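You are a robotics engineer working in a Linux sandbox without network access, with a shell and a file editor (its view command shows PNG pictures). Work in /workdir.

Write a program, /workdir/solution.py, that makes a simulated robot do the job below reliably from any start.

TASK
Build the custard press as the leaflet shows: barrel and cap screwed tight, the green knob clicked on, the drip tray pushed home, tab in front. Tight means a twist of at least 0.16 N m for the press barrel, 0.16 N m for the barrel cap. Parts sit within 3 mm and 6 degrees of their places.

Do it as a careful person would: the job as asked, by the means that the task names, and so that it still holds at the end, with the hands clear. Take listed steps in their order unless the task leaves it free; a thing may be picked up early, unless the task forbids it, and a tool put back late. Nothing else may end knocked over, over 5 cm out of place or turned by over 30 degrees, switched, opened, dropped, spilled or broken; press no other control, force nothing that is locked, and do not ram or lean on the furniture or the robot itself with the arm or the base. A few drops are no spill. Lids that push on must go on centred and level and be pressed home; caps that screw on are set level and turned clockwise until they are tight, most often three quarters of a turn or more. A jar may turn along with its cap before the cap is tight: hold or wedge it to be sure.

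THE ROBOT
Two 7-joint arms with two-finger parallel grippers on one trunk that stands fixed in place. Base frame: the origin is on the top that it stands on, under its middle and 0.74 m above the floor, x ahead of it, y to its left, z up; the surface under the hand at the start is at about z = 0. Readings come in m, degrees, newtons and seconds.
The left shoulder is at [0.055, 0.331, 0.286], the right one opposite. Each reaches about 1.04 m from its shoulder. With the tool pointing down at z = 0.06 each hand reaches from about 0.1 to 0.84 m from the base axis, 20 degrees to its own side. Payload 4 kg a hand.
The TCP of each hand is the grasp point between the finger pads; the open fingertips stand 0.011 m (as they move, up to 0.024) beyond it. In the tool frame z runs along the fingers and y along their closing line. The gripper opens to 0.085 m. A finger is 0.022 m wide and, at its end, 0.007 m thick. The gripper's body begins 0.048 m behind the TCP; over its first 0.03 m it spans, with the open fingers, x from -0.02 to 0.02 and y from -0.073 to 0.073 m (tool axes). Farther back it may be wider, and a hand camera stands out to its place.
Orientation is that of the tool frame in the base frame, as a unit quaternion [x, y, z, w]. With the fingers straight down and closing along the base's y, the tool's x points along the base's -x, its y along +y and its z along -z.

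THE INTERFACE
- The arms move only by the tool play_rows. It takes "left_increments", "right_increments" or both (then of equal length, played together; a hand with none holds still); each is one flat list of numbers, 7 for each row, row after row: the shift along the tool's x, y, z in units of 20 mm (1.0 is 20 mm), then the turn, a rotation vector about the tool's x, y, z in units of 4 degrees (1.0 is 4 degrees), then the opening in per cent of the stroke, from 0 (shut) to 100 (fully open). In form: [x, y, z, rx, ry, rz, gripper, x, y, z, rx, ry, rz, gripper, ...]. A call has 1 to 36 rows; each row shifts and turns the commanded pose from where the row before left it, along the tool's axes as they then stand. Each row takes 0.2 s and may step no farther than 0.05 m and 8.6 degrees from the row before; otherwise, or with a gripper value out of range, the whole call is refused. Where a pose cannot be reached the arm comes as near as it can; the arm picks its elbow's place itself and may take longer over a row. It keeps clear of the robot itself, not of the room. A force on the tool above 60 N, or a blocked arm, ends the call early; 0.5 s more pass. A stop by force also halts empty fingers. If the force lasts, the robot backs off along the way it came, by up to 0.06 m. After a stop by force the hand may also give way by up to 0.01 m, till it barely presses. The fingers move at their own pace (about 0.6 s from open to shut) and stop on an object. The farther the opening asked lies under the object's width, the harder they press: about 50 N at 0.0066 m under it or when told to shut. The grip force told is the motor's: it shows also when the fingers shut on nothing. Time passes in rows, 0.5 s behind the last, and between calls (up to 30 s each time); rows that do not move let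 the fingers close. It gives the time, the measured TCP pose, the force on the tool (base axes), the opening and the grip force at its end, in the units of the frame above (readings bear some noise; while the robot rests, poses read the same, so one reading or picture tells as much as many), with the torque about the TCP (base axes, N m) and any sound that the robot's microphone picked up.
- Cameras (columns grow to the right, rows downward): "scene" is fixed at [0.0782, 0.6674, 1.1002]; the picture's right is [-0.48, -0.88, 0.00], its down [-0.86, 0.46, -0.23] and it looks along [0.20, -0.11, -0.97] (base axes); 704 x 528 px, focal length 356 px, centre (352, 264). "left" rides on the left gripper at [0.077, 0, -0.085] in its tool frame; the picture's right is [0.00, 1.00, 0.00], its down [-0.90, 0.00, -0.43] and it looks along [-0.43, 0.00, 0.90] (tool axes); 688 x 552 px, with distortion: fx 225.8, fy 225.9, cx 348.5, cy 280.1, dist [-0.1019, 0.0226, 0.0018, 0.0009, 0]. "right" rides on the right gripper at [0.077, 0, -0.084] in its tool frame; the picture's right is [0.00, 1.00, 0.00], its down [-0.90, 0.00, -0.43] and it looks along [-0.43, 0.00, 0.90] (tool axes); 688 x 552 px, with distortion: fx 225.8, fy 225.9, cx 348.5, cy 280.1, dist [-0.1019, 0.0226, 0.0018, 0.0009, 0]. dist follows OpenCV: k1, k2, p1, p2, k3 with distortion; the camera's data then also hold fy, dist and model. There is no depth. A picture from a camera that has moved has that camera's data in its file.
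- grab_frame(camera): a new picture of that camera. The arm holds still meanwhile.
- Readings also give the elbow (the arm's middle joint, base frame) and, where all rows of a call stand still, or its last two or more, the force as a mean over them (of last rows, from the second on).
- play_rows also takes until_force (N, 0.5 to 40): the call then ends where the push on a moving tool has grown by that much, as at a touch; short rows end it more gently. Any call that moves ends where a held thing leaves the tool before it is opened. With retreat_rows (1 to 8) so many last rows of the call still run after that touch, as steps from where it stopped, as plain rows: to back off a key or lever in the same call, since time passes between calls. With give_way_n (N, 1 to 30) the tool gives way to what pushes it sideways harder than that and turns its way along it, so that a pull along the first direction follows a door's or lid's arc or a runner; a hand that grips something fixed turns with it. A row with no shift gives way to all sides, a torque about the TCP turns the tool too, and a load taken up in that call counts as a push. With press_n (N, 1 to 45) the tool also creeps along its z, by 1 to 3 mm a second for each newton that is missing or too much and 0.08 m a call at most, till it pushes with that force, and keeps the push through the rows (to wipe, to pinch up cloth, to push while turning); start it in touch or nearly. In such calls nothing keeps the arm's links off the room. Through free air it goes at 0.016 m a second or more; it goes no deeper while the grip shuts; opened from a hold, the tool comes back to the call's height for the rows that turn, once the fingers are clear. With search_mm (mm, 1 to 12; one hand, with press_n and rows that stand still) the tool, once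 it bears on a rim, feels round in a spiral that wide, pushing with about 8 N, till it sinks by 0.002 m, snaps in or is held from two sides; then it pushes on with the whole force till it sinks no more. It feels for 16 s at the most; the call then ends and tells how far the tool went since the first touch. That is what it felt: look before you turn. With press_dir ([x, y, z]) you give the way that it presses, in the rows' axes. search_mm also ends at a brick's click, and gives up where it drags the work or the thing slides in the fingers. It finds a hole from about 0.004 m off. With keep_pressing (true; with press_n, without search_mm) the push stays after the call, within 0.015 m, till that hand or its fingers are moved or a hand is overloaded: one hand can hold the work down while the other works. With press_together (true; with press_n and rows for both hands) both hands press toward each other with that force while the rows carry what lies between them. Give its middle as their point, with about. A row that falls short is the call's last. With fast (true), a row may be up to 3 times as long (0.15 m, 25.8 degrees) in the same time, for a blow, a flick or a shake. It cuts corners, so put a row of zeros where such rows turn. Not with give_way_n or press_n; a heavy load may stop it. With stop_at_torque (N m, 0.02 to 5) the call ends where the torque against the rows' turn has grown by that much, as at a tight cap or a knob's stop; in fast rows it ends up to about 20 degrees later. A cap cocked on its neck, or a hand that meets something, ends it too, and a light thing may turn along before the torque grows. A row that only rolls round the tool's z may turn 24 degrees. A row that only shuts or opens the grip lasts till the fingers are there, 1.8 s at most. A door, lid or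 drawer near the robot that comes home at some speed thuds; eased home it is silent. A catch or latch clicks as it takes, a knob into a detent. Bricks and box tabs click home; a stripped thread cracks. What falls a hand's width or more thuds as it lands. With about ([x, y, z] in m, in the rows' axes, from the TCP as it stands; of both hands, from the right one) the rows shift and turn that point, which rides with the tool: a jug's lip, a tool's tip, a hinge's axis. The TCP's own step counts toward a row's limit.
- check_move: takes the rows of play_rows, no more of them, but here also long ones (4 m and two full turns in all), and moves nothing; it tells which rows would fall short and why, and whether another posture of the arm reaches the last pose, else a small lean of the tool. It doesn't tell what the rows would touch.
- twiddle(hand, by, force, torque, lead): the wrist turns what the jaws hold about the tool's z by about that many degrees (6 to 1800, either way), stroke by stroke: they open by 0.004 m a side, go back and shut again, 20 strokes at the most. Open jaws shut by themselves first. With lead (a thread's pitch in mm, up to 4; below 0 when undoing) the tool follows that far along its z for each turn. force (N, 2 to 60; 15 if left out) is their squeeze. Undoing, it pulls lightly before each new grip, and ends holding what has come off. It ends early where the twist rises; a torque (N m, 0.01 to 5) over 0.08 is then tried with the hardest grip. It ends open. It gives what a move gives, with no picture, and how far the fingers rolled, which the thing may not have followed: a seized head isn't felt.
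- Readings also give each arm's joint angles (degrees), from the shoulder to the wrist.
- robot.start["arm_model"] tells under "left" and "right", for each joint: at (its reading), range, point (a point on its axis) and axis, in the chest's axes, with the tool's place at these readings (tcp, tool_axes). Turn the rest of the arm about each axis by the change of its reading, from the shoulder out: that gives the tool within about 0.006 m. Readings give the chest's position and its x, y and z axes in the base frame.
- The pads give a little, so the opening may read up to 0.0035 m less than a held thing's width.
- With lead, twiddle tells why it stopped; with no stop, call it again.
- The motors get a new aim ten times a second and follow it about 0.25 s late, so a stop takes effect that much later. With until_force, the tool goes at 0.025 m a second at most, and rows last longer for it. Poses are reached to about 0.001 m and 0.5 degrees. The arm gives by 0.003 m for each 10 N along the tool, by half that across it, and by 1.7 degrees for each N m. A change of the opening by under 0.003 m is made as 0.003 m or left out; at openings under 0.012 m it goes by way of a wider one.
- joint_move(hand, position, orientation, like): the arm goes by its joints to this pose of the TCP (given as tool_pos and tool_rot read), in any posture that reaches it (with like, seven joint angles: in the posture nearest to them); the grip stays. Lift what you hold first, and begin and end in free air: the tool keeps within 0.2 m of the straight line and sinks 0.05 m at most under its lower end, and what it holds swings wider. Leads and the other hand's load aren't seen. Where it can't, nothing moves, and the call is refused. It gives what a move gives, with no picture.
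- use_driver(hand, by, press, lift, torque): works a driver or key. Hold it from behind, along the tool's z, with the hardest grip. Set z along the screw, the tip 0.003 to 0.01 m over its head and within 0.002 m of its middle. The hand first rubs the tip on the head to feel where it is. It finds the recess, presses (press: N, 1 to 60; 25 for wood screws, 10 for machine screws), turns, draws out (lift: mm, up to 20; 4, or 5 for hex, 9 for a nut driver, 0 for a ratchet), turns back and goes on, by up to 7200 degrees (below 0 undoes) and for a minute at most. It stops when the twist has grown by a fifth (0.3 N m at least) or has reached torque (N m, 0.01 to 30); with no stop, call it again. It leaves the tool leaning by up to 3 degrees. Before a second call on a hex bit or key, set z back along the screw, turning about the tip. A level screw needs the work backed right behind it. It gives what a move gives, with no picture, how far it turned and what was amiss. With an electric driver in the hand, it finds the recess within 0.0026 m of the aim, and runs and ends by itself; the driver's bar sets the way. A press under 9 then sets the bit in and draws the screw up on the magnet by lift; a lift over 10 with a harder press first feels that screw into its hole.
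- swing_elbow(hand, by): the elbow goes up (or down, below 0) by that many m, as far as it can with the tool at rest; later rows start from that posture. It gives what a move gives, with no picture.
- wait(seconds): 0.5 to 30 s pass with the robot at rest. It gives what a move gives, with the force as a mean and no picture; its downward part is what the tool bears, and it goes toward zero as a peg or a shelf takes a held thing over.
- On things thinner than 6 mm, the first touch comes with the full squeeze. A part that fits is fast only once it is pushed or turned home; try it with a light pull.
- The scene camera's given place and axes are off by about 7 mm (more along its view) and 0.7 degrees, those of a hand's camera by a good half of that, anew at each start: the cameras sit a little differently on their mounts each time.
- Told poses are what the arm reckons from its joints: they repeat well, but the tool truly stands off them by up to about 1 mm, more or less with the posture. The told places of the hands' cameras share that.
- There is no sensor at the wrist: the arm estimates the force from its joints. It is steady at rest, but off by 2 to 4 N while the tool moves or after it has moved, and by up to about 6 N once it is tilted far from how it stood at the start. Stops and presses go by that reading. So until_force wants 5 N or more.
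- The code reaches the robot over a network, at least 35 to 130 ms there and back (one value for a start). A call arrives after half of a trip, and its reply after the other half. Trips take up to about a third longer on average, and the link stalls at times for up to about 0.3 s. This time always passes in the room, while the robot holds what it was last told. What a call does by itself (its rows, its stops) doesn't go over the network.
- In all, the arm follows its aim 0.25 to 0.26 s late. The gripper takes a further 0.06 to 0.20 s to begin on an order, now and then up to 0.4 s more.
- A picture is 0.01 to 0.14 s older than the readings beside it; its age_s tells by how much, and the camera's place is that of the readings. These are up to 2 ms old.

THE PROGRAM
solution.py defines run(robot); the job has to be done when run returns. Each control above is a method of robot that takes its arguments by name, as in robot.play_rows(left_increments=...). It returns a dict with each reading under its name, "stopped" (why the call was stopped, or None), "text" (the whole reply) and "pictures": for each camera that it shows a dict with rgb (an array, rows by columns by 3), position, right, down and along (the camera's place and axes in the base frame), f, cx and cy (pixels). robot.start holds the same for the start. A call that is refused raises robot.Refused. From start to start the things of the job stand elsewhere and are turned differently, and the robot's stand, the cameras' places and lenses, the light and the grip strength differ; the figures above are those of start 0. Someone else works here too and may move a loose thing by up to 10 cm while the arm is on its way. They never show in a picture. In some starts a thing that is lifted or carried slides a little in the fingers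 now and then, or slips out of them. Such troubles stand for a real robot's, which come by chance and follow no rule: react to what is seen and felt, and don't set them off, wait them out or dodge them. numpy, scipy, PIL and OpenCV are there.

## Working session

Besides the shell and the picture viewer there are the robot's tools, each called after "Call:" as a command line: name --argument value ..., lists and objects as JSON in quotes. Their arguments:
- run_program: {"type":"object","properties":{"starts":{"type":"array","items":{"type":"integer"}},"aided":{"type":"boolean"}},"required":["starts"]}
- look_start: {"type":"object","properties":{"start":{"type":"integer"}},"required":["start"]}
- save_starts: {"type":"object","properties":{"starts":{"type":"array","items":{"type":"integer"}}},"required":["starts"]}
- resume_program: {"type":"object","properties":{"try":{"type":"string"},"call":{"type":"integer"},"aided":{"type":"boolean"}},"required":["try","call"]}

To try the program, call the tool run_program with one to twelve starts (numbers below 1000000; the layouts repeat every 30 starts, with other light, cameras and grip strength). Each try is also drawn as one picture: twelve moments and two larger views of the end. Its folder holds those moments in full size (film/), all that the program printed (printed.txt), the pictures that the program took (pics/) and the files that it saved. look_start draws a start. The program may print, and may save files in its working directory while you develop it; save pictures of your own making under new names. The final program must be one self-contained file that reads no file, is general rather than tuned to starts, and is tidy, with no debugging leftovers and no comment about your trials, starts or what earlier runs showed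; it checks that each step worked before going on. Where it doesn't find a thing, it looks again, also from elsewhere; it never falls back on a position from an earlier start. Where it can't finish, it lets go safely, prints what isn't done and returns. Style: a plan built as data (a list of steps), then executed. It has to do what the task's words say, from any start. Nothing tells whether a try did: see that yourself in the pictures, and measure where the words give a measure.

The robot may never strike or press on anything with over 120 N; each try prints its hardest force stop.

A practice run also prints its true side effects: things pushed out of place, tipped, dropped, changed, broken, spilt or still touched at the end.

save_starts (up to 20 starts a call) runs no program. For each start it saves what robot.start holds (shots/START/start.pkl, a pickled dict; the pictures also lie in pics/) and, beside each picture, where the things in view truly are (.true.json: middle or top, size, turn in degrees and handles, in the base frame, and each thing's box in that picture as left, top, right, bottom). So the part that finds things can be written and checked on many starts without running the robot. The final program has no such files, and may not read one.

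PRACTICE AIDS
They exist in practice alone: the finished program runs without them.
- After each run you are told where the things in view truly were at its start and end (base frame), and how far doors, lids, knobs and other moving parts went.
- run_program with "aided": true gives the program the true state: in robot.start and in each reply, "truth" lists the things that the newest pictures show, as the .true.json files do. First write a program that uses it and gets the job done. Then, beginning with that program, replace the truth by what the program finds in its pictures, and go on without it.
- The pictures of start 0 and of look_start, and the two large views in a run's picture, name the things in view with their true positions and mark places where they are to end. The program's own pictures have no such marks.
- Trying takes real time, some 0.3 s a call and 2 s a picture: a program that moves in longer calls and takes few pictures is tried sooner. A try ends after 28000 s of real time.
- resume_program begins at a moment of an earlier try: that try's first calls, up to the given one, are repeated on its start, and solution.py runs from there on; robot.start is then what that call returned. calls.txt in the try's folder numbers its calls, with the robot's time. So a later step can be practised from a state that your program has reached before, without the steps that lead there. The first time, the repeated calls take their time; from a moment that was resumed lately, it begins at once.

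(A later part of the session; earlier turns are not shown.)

View /workdir/v/m0.png

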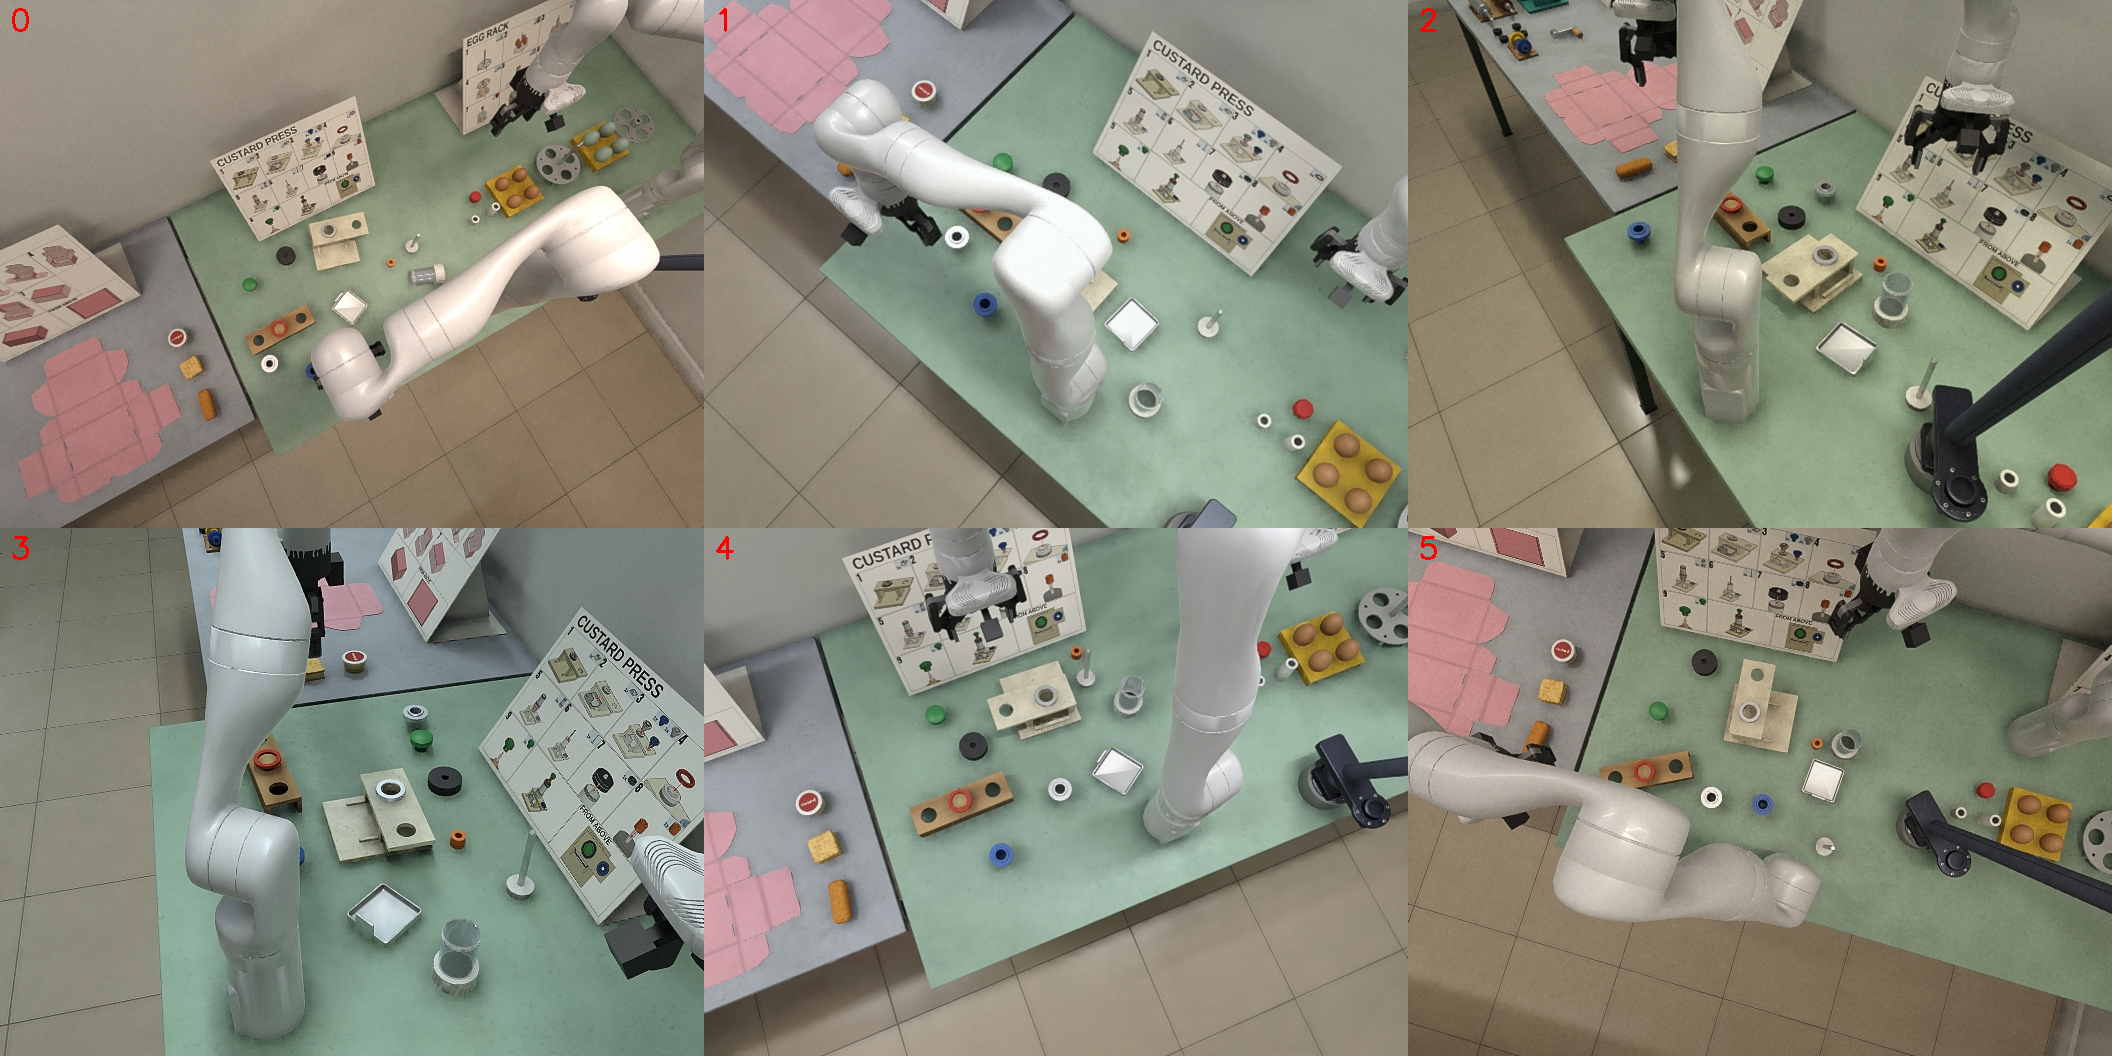

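View /workdir/v/m1.png

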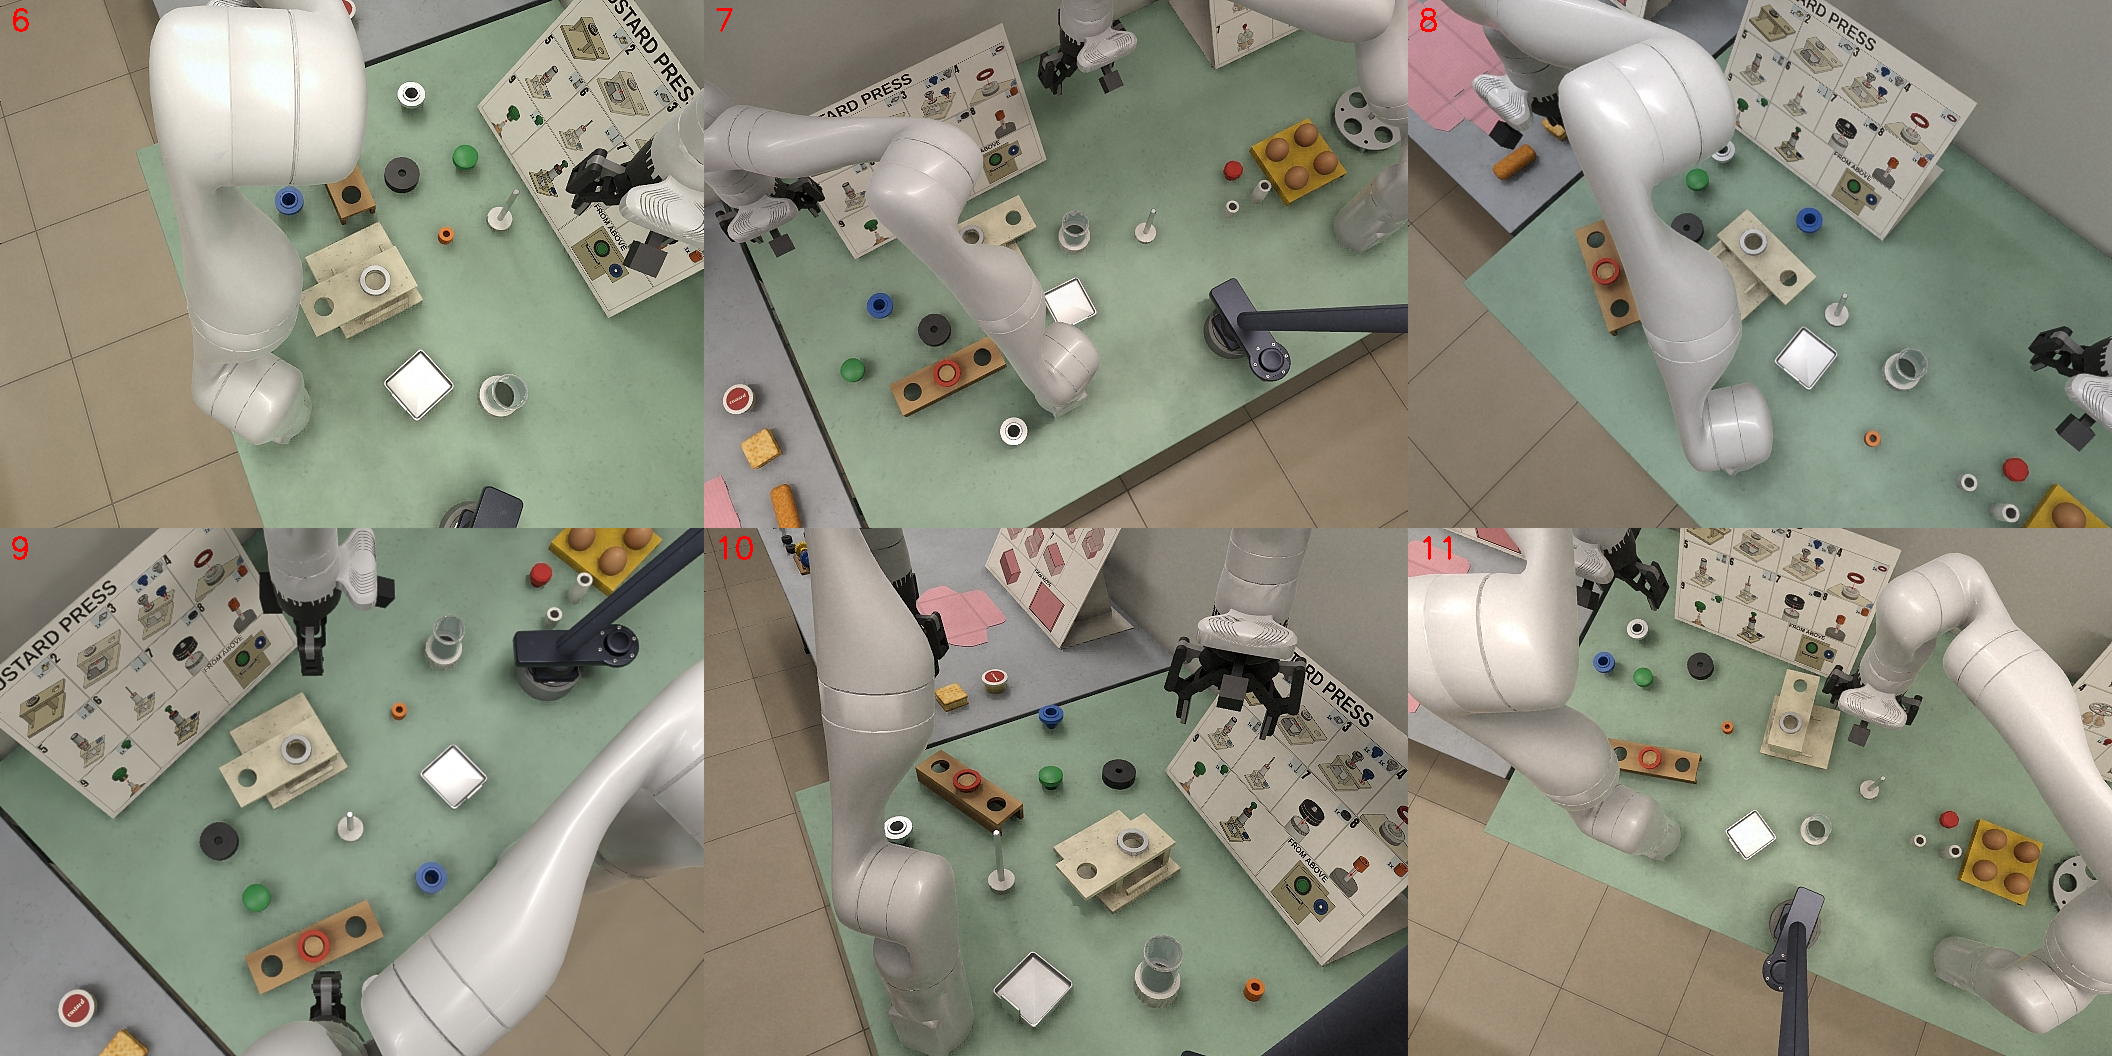

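```bash
cd /workdir; cat > truth.py <<'E'
import json,pickle
names=['press stand','steel nozzle','blue nozzle','seal ring','press piston','portion collar','drip tray','press barrel','barrel cap','palm knob']
def truth(s):
    T={}
    for c in ['scene','left','right']:
        for t in json.load(open(f'/workdir/shots/{s}/pics/000_{c}.true.json'))['things']:
            T[t['name']]=t
    return T
def start(s): return pickle.load(open(f'/workdir/shots/{s}/start.pkl','rb'))
E
python3 -c "
from truth import *
import numpy as np
for s in range(30):
    T=truth(s); d=start(s)
    f=lambda n:('%5.2f,%5.2f'%tuple(T[n]['centre'][:2]) + ('*' if T[n]['tilt'] or T[n]['foot_top_z'][0]>0.002 else ' ')) if n in T else '     ---    '
    print('%2d'%s,' '.join(f(n) for n in names), T['press stand']['yaw'], T['drip tray']['yaw'])
for s in range(30):
    T=truth(s); d=start(s)
    L=T.get('custard press leaflet'); H=T.get('nozzle holder')
    print(s,d['left_tool_pos'],d['right_tool_pos'],np.round(d['pictures']['scene']['position'],2),d['pictures']['scene']['f'],d['pictures']['left']['f'],d['chest position'],L and (L['centre'],L['yaw']))
print(L,H)
"
```

```text
 0  0.40, 0.54   0.16, 0.88   0.09, 0.78   0.23, 0.81*  0.28, 0.34   0.26, 0.43   0.20, 0.60   0.17, 0.35*  0.43, 0.70   0.40, 0.84  -104.0 114.0
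 1  0.24, 0.47   0.15, 0.70   0.09, 0.56   0.23, 0.71*  0.34, 0.21   0.38, 0.45   0.24, 0.33   0.14, 0.21   0.37, 0.63   0.34, 0.75  0.0 -94.0
 2  0.33, 0.24   0.57, 0.23   0.38, 0.58   0.47, 0.41*  0.10, 0.03   0.39, 0.10   0.18, 0.15   0.27, 0.08   0.49, 0.29   0.61, 0.36  141.0 -31.0
 3  0.28, 0.60   0.42, 0.87   0.13, 0.56   0.13, 0.78*  0.45, 0.44   0.39, 0.55   0.24, 0.43   0.31, 0.32   0.42, 0.69   0.41, 0.80  -90.0 -56.0
 4  0.40, 0.49   0.19, 0.51   0.11, 0.67   0.24, 0.70*  0.41, 0.36   0.47, 0.36   0.19, 0.38   0.32, 0.30   0.35, 0.64   0.44, 0.69  88.0 124.0
 5  0.41, 0.18   0.28, 0.38   0.21, 0.29   0.40, 0.48*  0.06, 0.21   0.28, 0.11   0.19, 0.14   0.24, 0.06   0.57, 0.25   0.51, 0.39  -40.0 -139.0
 6  0.28, 0.31   0.62, 0.34   0.36, 0.45   0.46, 0.41*  0.47, 0.12   0.41, 0.20   0.17, 0.15   0.20, 0.03   0.49, 0.30   0.55, 0.21  140.0 -116.0
 7  0.34, 0.32   0.03, 0.44   0.34, 0.55   0.17, 0.49*  0.24, 0.04   0.16, 0.33   0.18, 0.24   0.30, 0.17   0.26, 0.48   0.26, 0.64  -90.0 -91.0
 8  0.29, 0.51   0.42, 0.71   0.42, 0.49   0.11, 0.69*  0.33, 0.35   0.21, 0.17   0.23, 0.34   0.32, 0.20   0.27, 0.65   0.35, 0.70  -94.0 -87.0
 9  0.45, 0.14   0.30, 0.51   0.21, 0.34   0.39, 0.44*  0.33, 0.26   0.25, 0.07   0.16, 0.18   0.17,-0.04   0.54, 0.27   0.48, 0.36  29.0 -139.0
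10  0.36, 0.19   0.32, 0.52   0.66, 0.37   0.44, 0.45*  0.29, 0.33   0.22,-0.06   0.13, 0.23   0.19, 0.07   0.56, 0.22   0.51, 0.32  144.0 -113.0
11  0.41, 0.14   0.46, 0.56   0.36, 0.60   0.20, 0.41*  0.32,-0.05   0.33, 0.29   0.13, 0.15   0.19, 0.03   0.44, 0.40   0.36, 0.50  8.0 -122.0
12  0.23, 0.59   0.11, 0.80   0.42, 0.78   0.21, 0.85*  0.46, 0.28   0.14, 0.45   0.33, 0.44   0.33, 0.32   0.34, 0.73   0.43, 0.86  -180.0 -95.0
13  0.37, 0.18   0.36, 0.49   0.25, 0.33   0.47, 0.43*  0.20, 0.24   0.14,-0.06   0.27, 0.03   0.16, 0.07   0.54, 0.23   0.61, 0.37  -129.0 -138.0
14  0.23, 0.46   0.12, 0.79*  0.36, 0.63   0.17, 0.67*  0.16, 0.32   0.36, 0.35   0.26, 0.31   0.10, 0.21*  0.27, 0.63   0.33, 0.74  175.0 -111.0
15  0.37, 0.20   0.55, 0.25   0.29, 0.34   0.46, 0.45*  0.17,-0.10   0.15, 0.19   0.25, 0.06   0.18, 0.13   0.47, 0.33   0.58, 0.35  132.0 -142.0
16  0.33, 0.21   0.21, 0.32   0.59, 0.43   0.42, 0.43*  0.18,-0.02   0.38, 0.11   0.28, 0.03   0.10, 0.08*  0.55, 0.28   0.52, 0.38  -136.0 -126.0
17  0.33, 0.22   0.32, 0.49   0.48, 0.14   0.47, 0.43*  0.14, 0.04   0.41, 0.08   0.17, 0.15   0.18,-0.03   0.50, 0.30   0.59, 0.37  -147.0 -147.0
18  0.36, 0.19   0.43, 0.54*  0.63, 0.30   0.36, 0.47*  0.10,-0.03   0.14, 0.17   0.22, 0.29   0.09, 0.07   0.50, 0.31   0.56, 0.26  -149.0 -152.0
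19  0.33, 0.14   0.06, 0.23   0.27, 0.44   0.17, 0.41*  0.26,-0.18   0.41, 0.01   0.19,-0.02   0.07,-0.12   0.37, 0.29   0.38, 0.39  175.0 -108.0
20  0.41, 0.39   0.42, 0.69   0.16, 0.35   0.23, 0.63*  0.47, 0.22   0.24, 0.41   0.18, 0.24   0.32, 0.14   0.38, 0.56   0.33, 0.66  110.0 -108.0
21  0.41, 0.21       ---      0.15, 0.31   0.24, 0.51*  0.15, 0.14   0.16, 0.24   0.25, 0.14   0.26, 0.03   0.33, 0.41   0.43, 0.42  8.0 -89.0
22  0.31, 0.22   0.41, 0.58   0.43, 0.48   0.48, 0.41*  0.32,-0.08   0.46, 0.13   0.24, 0.04   0.08, 0.06   0.51, 0.23   0.62, 0.30  -44.0 -154.0
23  0.44, 0.13   0.25, 0.36   0.37, 0.26   0.46, 0.41*  0.21, 0.22   0.15, 0.25   0.26, 0.10   0.06, 0.12*  0.55, 0.29   0.58, 0.38  -139.0 -140.0
24  0.34, 0.21   0.32, 0.42   0.41, 0.07   0.45, 0.42*  0.16, 0.01   0.24,-0.06   0.24, 0.09   0.08, 0.19   0.52, 0.24   0.65, 0.32  -138.0 -126.0
25  0.44, 0.55   0.31, 0.68   0.31, 0.60   0.16, 0.76*  0.18, 0.34   0.32, 0.53   0.23, 0.48   0.31, 0.34*  0.38, 0.77   0.37, 0.89  92.0 78.0
26  0.37, 0.21   0.21, 0.39   0.65, 0.28   0.45, 0.45*  0.12, 0.05   0.25, 0.05   0.16, 0.18   0.05, 0.13   0.49, 0.30   0.56, 0.34  -36.0 -157.0
27  0.34, 0.22   0.40, 0.54*  0.46, 0.15   0.32, 0.46*  0.41, 0.06   0.15, 0.04   0.20, 0.30   0.08, 0.08   0.53, 0.26   0.48, 0.43  -134.0 -160.0
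28  0.28, 0.58   0.19, 0.93*  0.12, 0.66   0.23, 0.80*  0.32, 0.28   0.50, 0.41   0.27, 0.42   0.17, 0.34   0.34, 0.75   0.33, 0.87  91.0 -87.0
29  0.28, 0.29   0.63, 0.33   0.46, 0.16   0.49, 0.44*  0.28,-0.07   0.35, 0.18   0.20, 0.12   0.09, 0.07   0.50, 0.31   0.57, 0.26  50.0 -141.0
0 [0.0626, 0.6771, 0.333] [0.3695, 0.0723, 0.3409] [0.08 0.67 1.1 ] 355.5 225.8 [-0.0001, -0.0001, 0.2858] None
1 [0.0618, 0.677, 0.3176] [0.4505, 0.0909, 0.2877] [-0.11  0.2   1.39] 725.3 225.8 [-0.0001, -0.0003, 0.2858] None
2 [0.4593, 0.5116, 0.3217] [0.3745, 0.0348, 0.2737] [-0.38  0.21  0.83] 563.6 225.8 [-0.0001, -0.0, 0.2858] ([0.484, -0.068, 0.133], -130.0)
3 [0.2082, 0.782, 0.2707] [0.3729, 0.0466, 0.3331] [ 0.04 -0.19  0.84] 725.3 225.8 [0.0001, 0.0002, 0.2859] None
4 [0.4127, 0.5553, 0.3192] [0.3699, 0.0663, 0.2375] [-0.06  0.62  1.02] 513.6 225.8 [0.0001, -0.0001, 0.2858] ([0.614, 0.524, 0.133], -89.0)
5 [0.4383, 0.6366, 0.2673] [0.3758, 0.0181, 0.367] [0.16 0.34 1.07] 471.0 225.8 [-0.0001, -0.0002, 0.2857] ([0.634, 0.073, 0.133], -131.0)
6 [0.4538, 0.4675, 0.2832] [0.3753, 0.0292, 0.3527] [0.05 0.2  0.97] 628.9 225.8 [-0.0001, -0.0001, 0.2858] ([0.596, 0.007, 0.133], -131.0)
7 [0.4499, 0.6029, 0.2727] [0.4524, 0.0816, 0.2917] [-0.09  0.43  1.33] 725.3 225.8 [-0.0, 0.0001, 0.2856] ([0.559, 0.351, 0.133], -88.0)
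8 [0.2066, 0.7815, 0.2584] [0.3722, 0.0558, 0.2849] [0.04 0.27 1.03] 610.5 225.8 [-0.0001, -0.0001, 0.2859] None
9 [0.3559, 0.5407, 0.3401] [0.3725, 0.055, 0.2763] [0.33 0.45 1.06] 684.7 225.8 [-0.0001, -0.0001, 0.2858] ([0.628, 0.018, 0.133], -135.0)
10 [0.4218, 0.518, 0.2697] [0.3702, 0.0629, 0.3281] [-0.25  0.07  0.82] 648.4 225.8 [0.0001, -0.0, 0.2858] ([0.511, -0.072, 0.133], -138.0)
11 [0.3982, 0.47, 0.308] [0.3736, 0.0449, 0.2636] [0.04 0.11 1.02] 475.6 225.8 [0.0, -0.0001, 0.2856] ([0.625, 0.295, 0.133], -90.0)
12 [0.0625, 0.6765, 0.3241] [0.4535, 0.0802, 0.3074] [-0.09  0.51  1.41] 725.3 225.8 [0.0001, -0.0001, 0.2857] None
13 [0.4569, 0.5333, 0.2747] [0.3763, 0.0035, 0.2559] [-0.33 -0.01  0.73] 669.7 225.8 [0.0003, 0.0001, 0.2856] ([0.564, -0.006, 0.133], -141.0)
14 [0.2073, 0.7821, 0.2702] [0.3716, 0.0618, 0.289] [-0.03  0.19  1.  ] 626.0 225.8 [-0.0, -0.0001, 0.2858] None
15 [0.4061, 0.5678, 0.3033] [0.3735, 0.0448, 0.2734] [0.03 0.21 1.  ] 662.4 225.8 [0.0001, -0.0001, 0.286] ([0.548, -0.025, 0.133], -136.0)
16 [0.3855, 0.494, 0.3037] [0.3721, 0.0573, 0.3074] [-0.15  0.17  0.84] 566.7 225.8 [0.0, 0.0001, 0.2856] ([0.581, 0.018, 0.133], -129.0)
17 [0.4253, 0.6208, 0.3056] [0.3759, 0.0004, 0.3417] [0.02 0.27 0.97] 574.9 225.8 [0.0001, 0.0, 0.2858] ([0.548, -0.019, 0.133], -140.0)
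18 [0.4987, 0.5231, 0.2624] [0.3706, 0.0674, 0.3019] [0.68 2.62 1.54] 725.3 225.8 [0.0, -0.0002, 0.2858] ([0.665, 0.079, 0.133], -137.0)
19 [0.4491, 0.4373, 0.3466] [0.376, -0.0149, 0.3586] [-0.05  0.09  1.02] 590.9 225.8 [-0.0, -0.0001, 0.2858] ([0.565, 0.177, 0.133], -94.0)
20 [0.4249, 0.4882, 0.3205] [0.3727, 0.0513, 0.3371] [0.1  0.67 0.98] 651.2 225.8 [-0.0001, 0.0001, 0.2858] ([0.628, 0.385, 0.133], -91.0)
21 [0.39, 0.4911, 0.3097] [0.3737, 0.0451, 0.2725] [0.01 0.02 0.96] 563.1 225.8 [0.0001, 0.0, 0.2857] ([0.625, 0.289, 0.133], -89.0)
22 [0.4382, 0.5977, 0.3123] [0.3762, 0.0056, 0.3512] [-0.03  0.14  0.96] 609.0 225.8 [-0.0, -0.0001, 0.2859] ([0.622, 0.084, 0.133], -131.0)
23 [0.4247, 0.4635, 0.2932] [0.3761, -0.0044, 0.3157] [0.58 1.21 0.82] 725.3 225.8 [-0.0001, 0.0002, 0.2858] ([0.615, 0.026, 0.133], -134.0)
24 [0.4822, 0.4613, 0.2883] [0.3759, 0.0122, 0.2864] [0.03 0.22 0.95] 514.3 225.8 [-0.0001, -0.0, 0.2859] ([0.644, 0.062, 0.133], -136.0)
25 [0.1687, 0.6624, 0.3637] [0.3761, 0.0068, 0.274] [-0.3   1.08  0.66] 659.5 225.8 [0.0, -0.0, 0.2859] None
26 [0.3896, 0.5067, 0.3184] [0.3762, 0.0037, 0.2683] [-0.05  0.18  0.99] 485.9 225.8 [-0.0001, 0.0001, 0.2857] ([0.479, -0.098, 0.133], -133.0)
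27 [0.3963, 0.458, 0.3006] [0.4522, 0.0842, 0.2576] [-0.04  0.14  0.97] 662.2 225.8 [0.0, -0.0, 0.2858] ([0.541, -0.053, 0.133], -135.0)
28 [0.0616, 0.6767, 0.3262] [0.3759, 0.0161, 0.2609] [-0.39  1.75  1.19] 725.3 225.8 [0.0, -0.0001, 0.2859] None
29 [0.4063, 0.4773, 0.3027] [0.3761, 0.0035, 0.3047] [-0.22  0.13  0.88] 646.9 225.8 [0.0002, 0.0, 0.2856] ([0.626, 0.081, 0.133], -139.0)
{'name': 'custard press leaflet', 'centre': [0.626, 0.081, 0.133], 'size': [0.42, 0.193, 0.265], 'yaw': -139.0, 'tilt': 0, 'foot_top_z': [0.0, 0.265], 'box': [252, 244, 468, 464]} {'name': 'nozzle holder', 'centre': [0.49, 0.441, 0.023], 'size': [0.2, 0.06, 0.046], 'yaw': -134.0, 'tilt': 0, 'foot_top_z': [0.0, 0.046], 'box': [527, 242, 604, 330]}
```

```bash
cd /workdir; python3 -c "
import cv2,numpy as np
im=cv2.imread('shots/1/pics/000_scene.png')
src=np.float32([[448,31],[638,166],[549,276],[388,154]])
M=cv2.getPerspectiveTransform(src,np.float32([[0,0],[1400,0],[1400,1000],[0,1000]]))
cv2.imwrite('v/leaf1.png',cv2.warpPerspective(im,M,(1400,1000),flags=cv2.INTER_CUBIC))
"
```

```text
(no output)
```

View /workdir/v/leaf1.png

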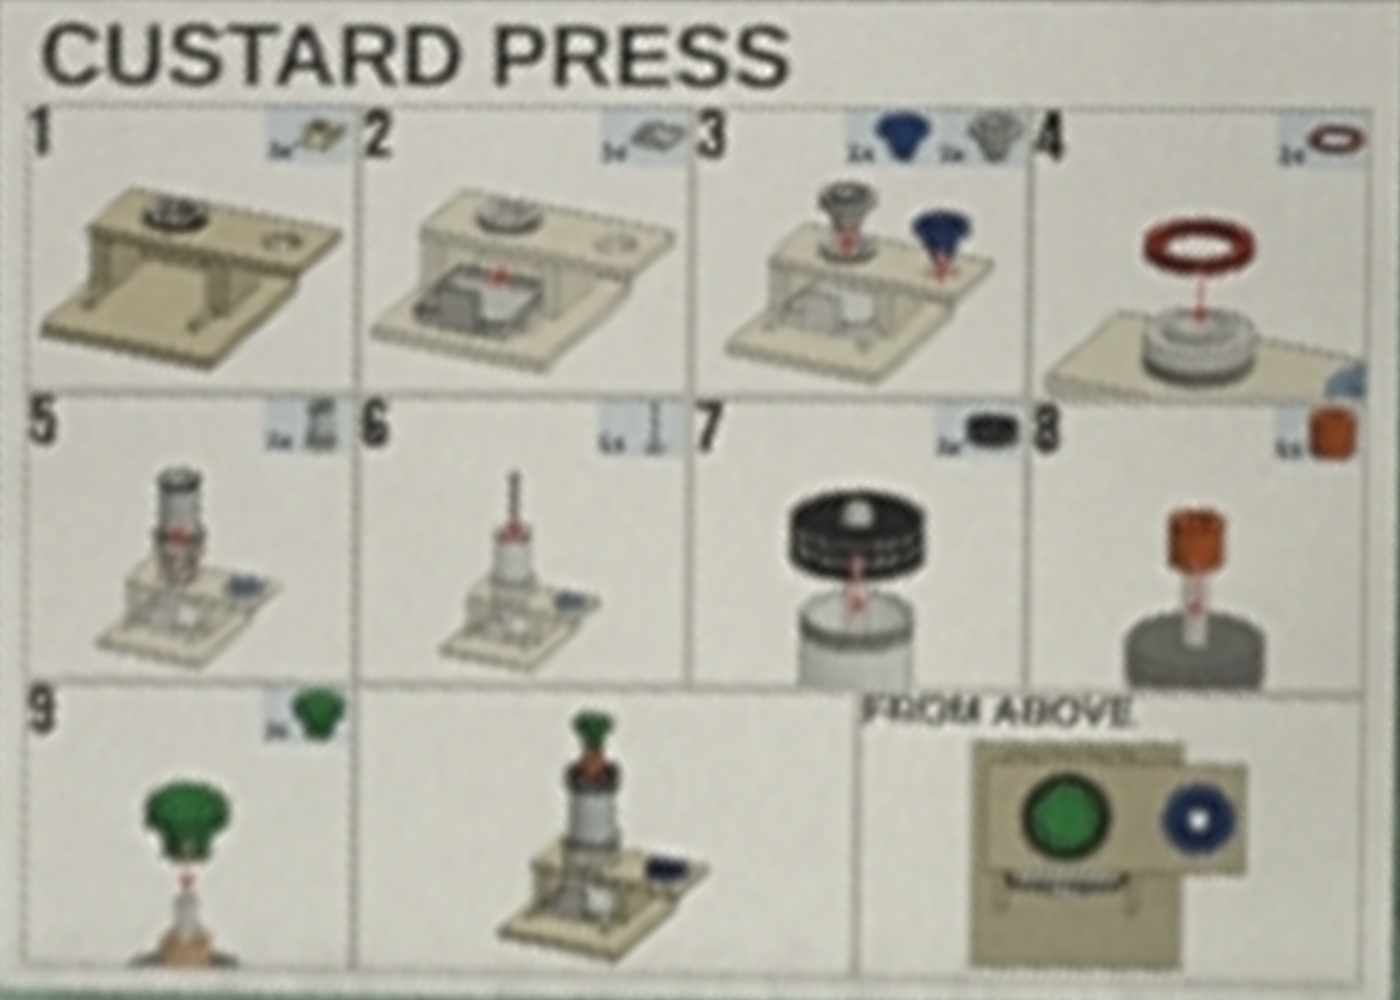

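Call:
look_start --start 3

```text
time: 0.0
left_tool_pos: [0.2082, 0.782, 0.2707]
left_tool_rot: [0.001, 1.0, 0.001, 0.0]
left_ft_force: [0.0, 0.0, 0.0]
left_moment: [0.0, 0.0, 0.0]
left_gripper_width: 0.0853
left_grasp_force: 0.0
left_joint angles: [-56.4, 25.1, 24.1, 82.7, -10.4, 74.3, -98.7]
left_elbow: [0.155, 0.484, 0.666]
right_tool_pos: [0.3729, 0.0466, 0.3331]
right_tool_rot: [0.0, 1.0, 0.001, 0.0]
right_ft_force: [0.0, 0.0, 0.0]
right_moment: [0.0, 0.0, 0.0]
right_gripper_width: 0.0853
right_grasp_force: 0.1
right_joint angles: [53.3, 24.6, 5.4, 70.0, -2.3, 85.4, 131.7]
right_elbow: [0.1691, -0.1917, 0.668]
chest position: [0.0001, 0.0002, 0.2859]
chest axes: [[1.0, 0.0, 0.0], [0.0, 1.0, 0.0], [0.0, 0.0, 1.0]]
pictures: runs/003_start3/pics/000_scene.png, runs/003_start3/pics/000_right.png, runs/003_start3/pics/000_left.png
```

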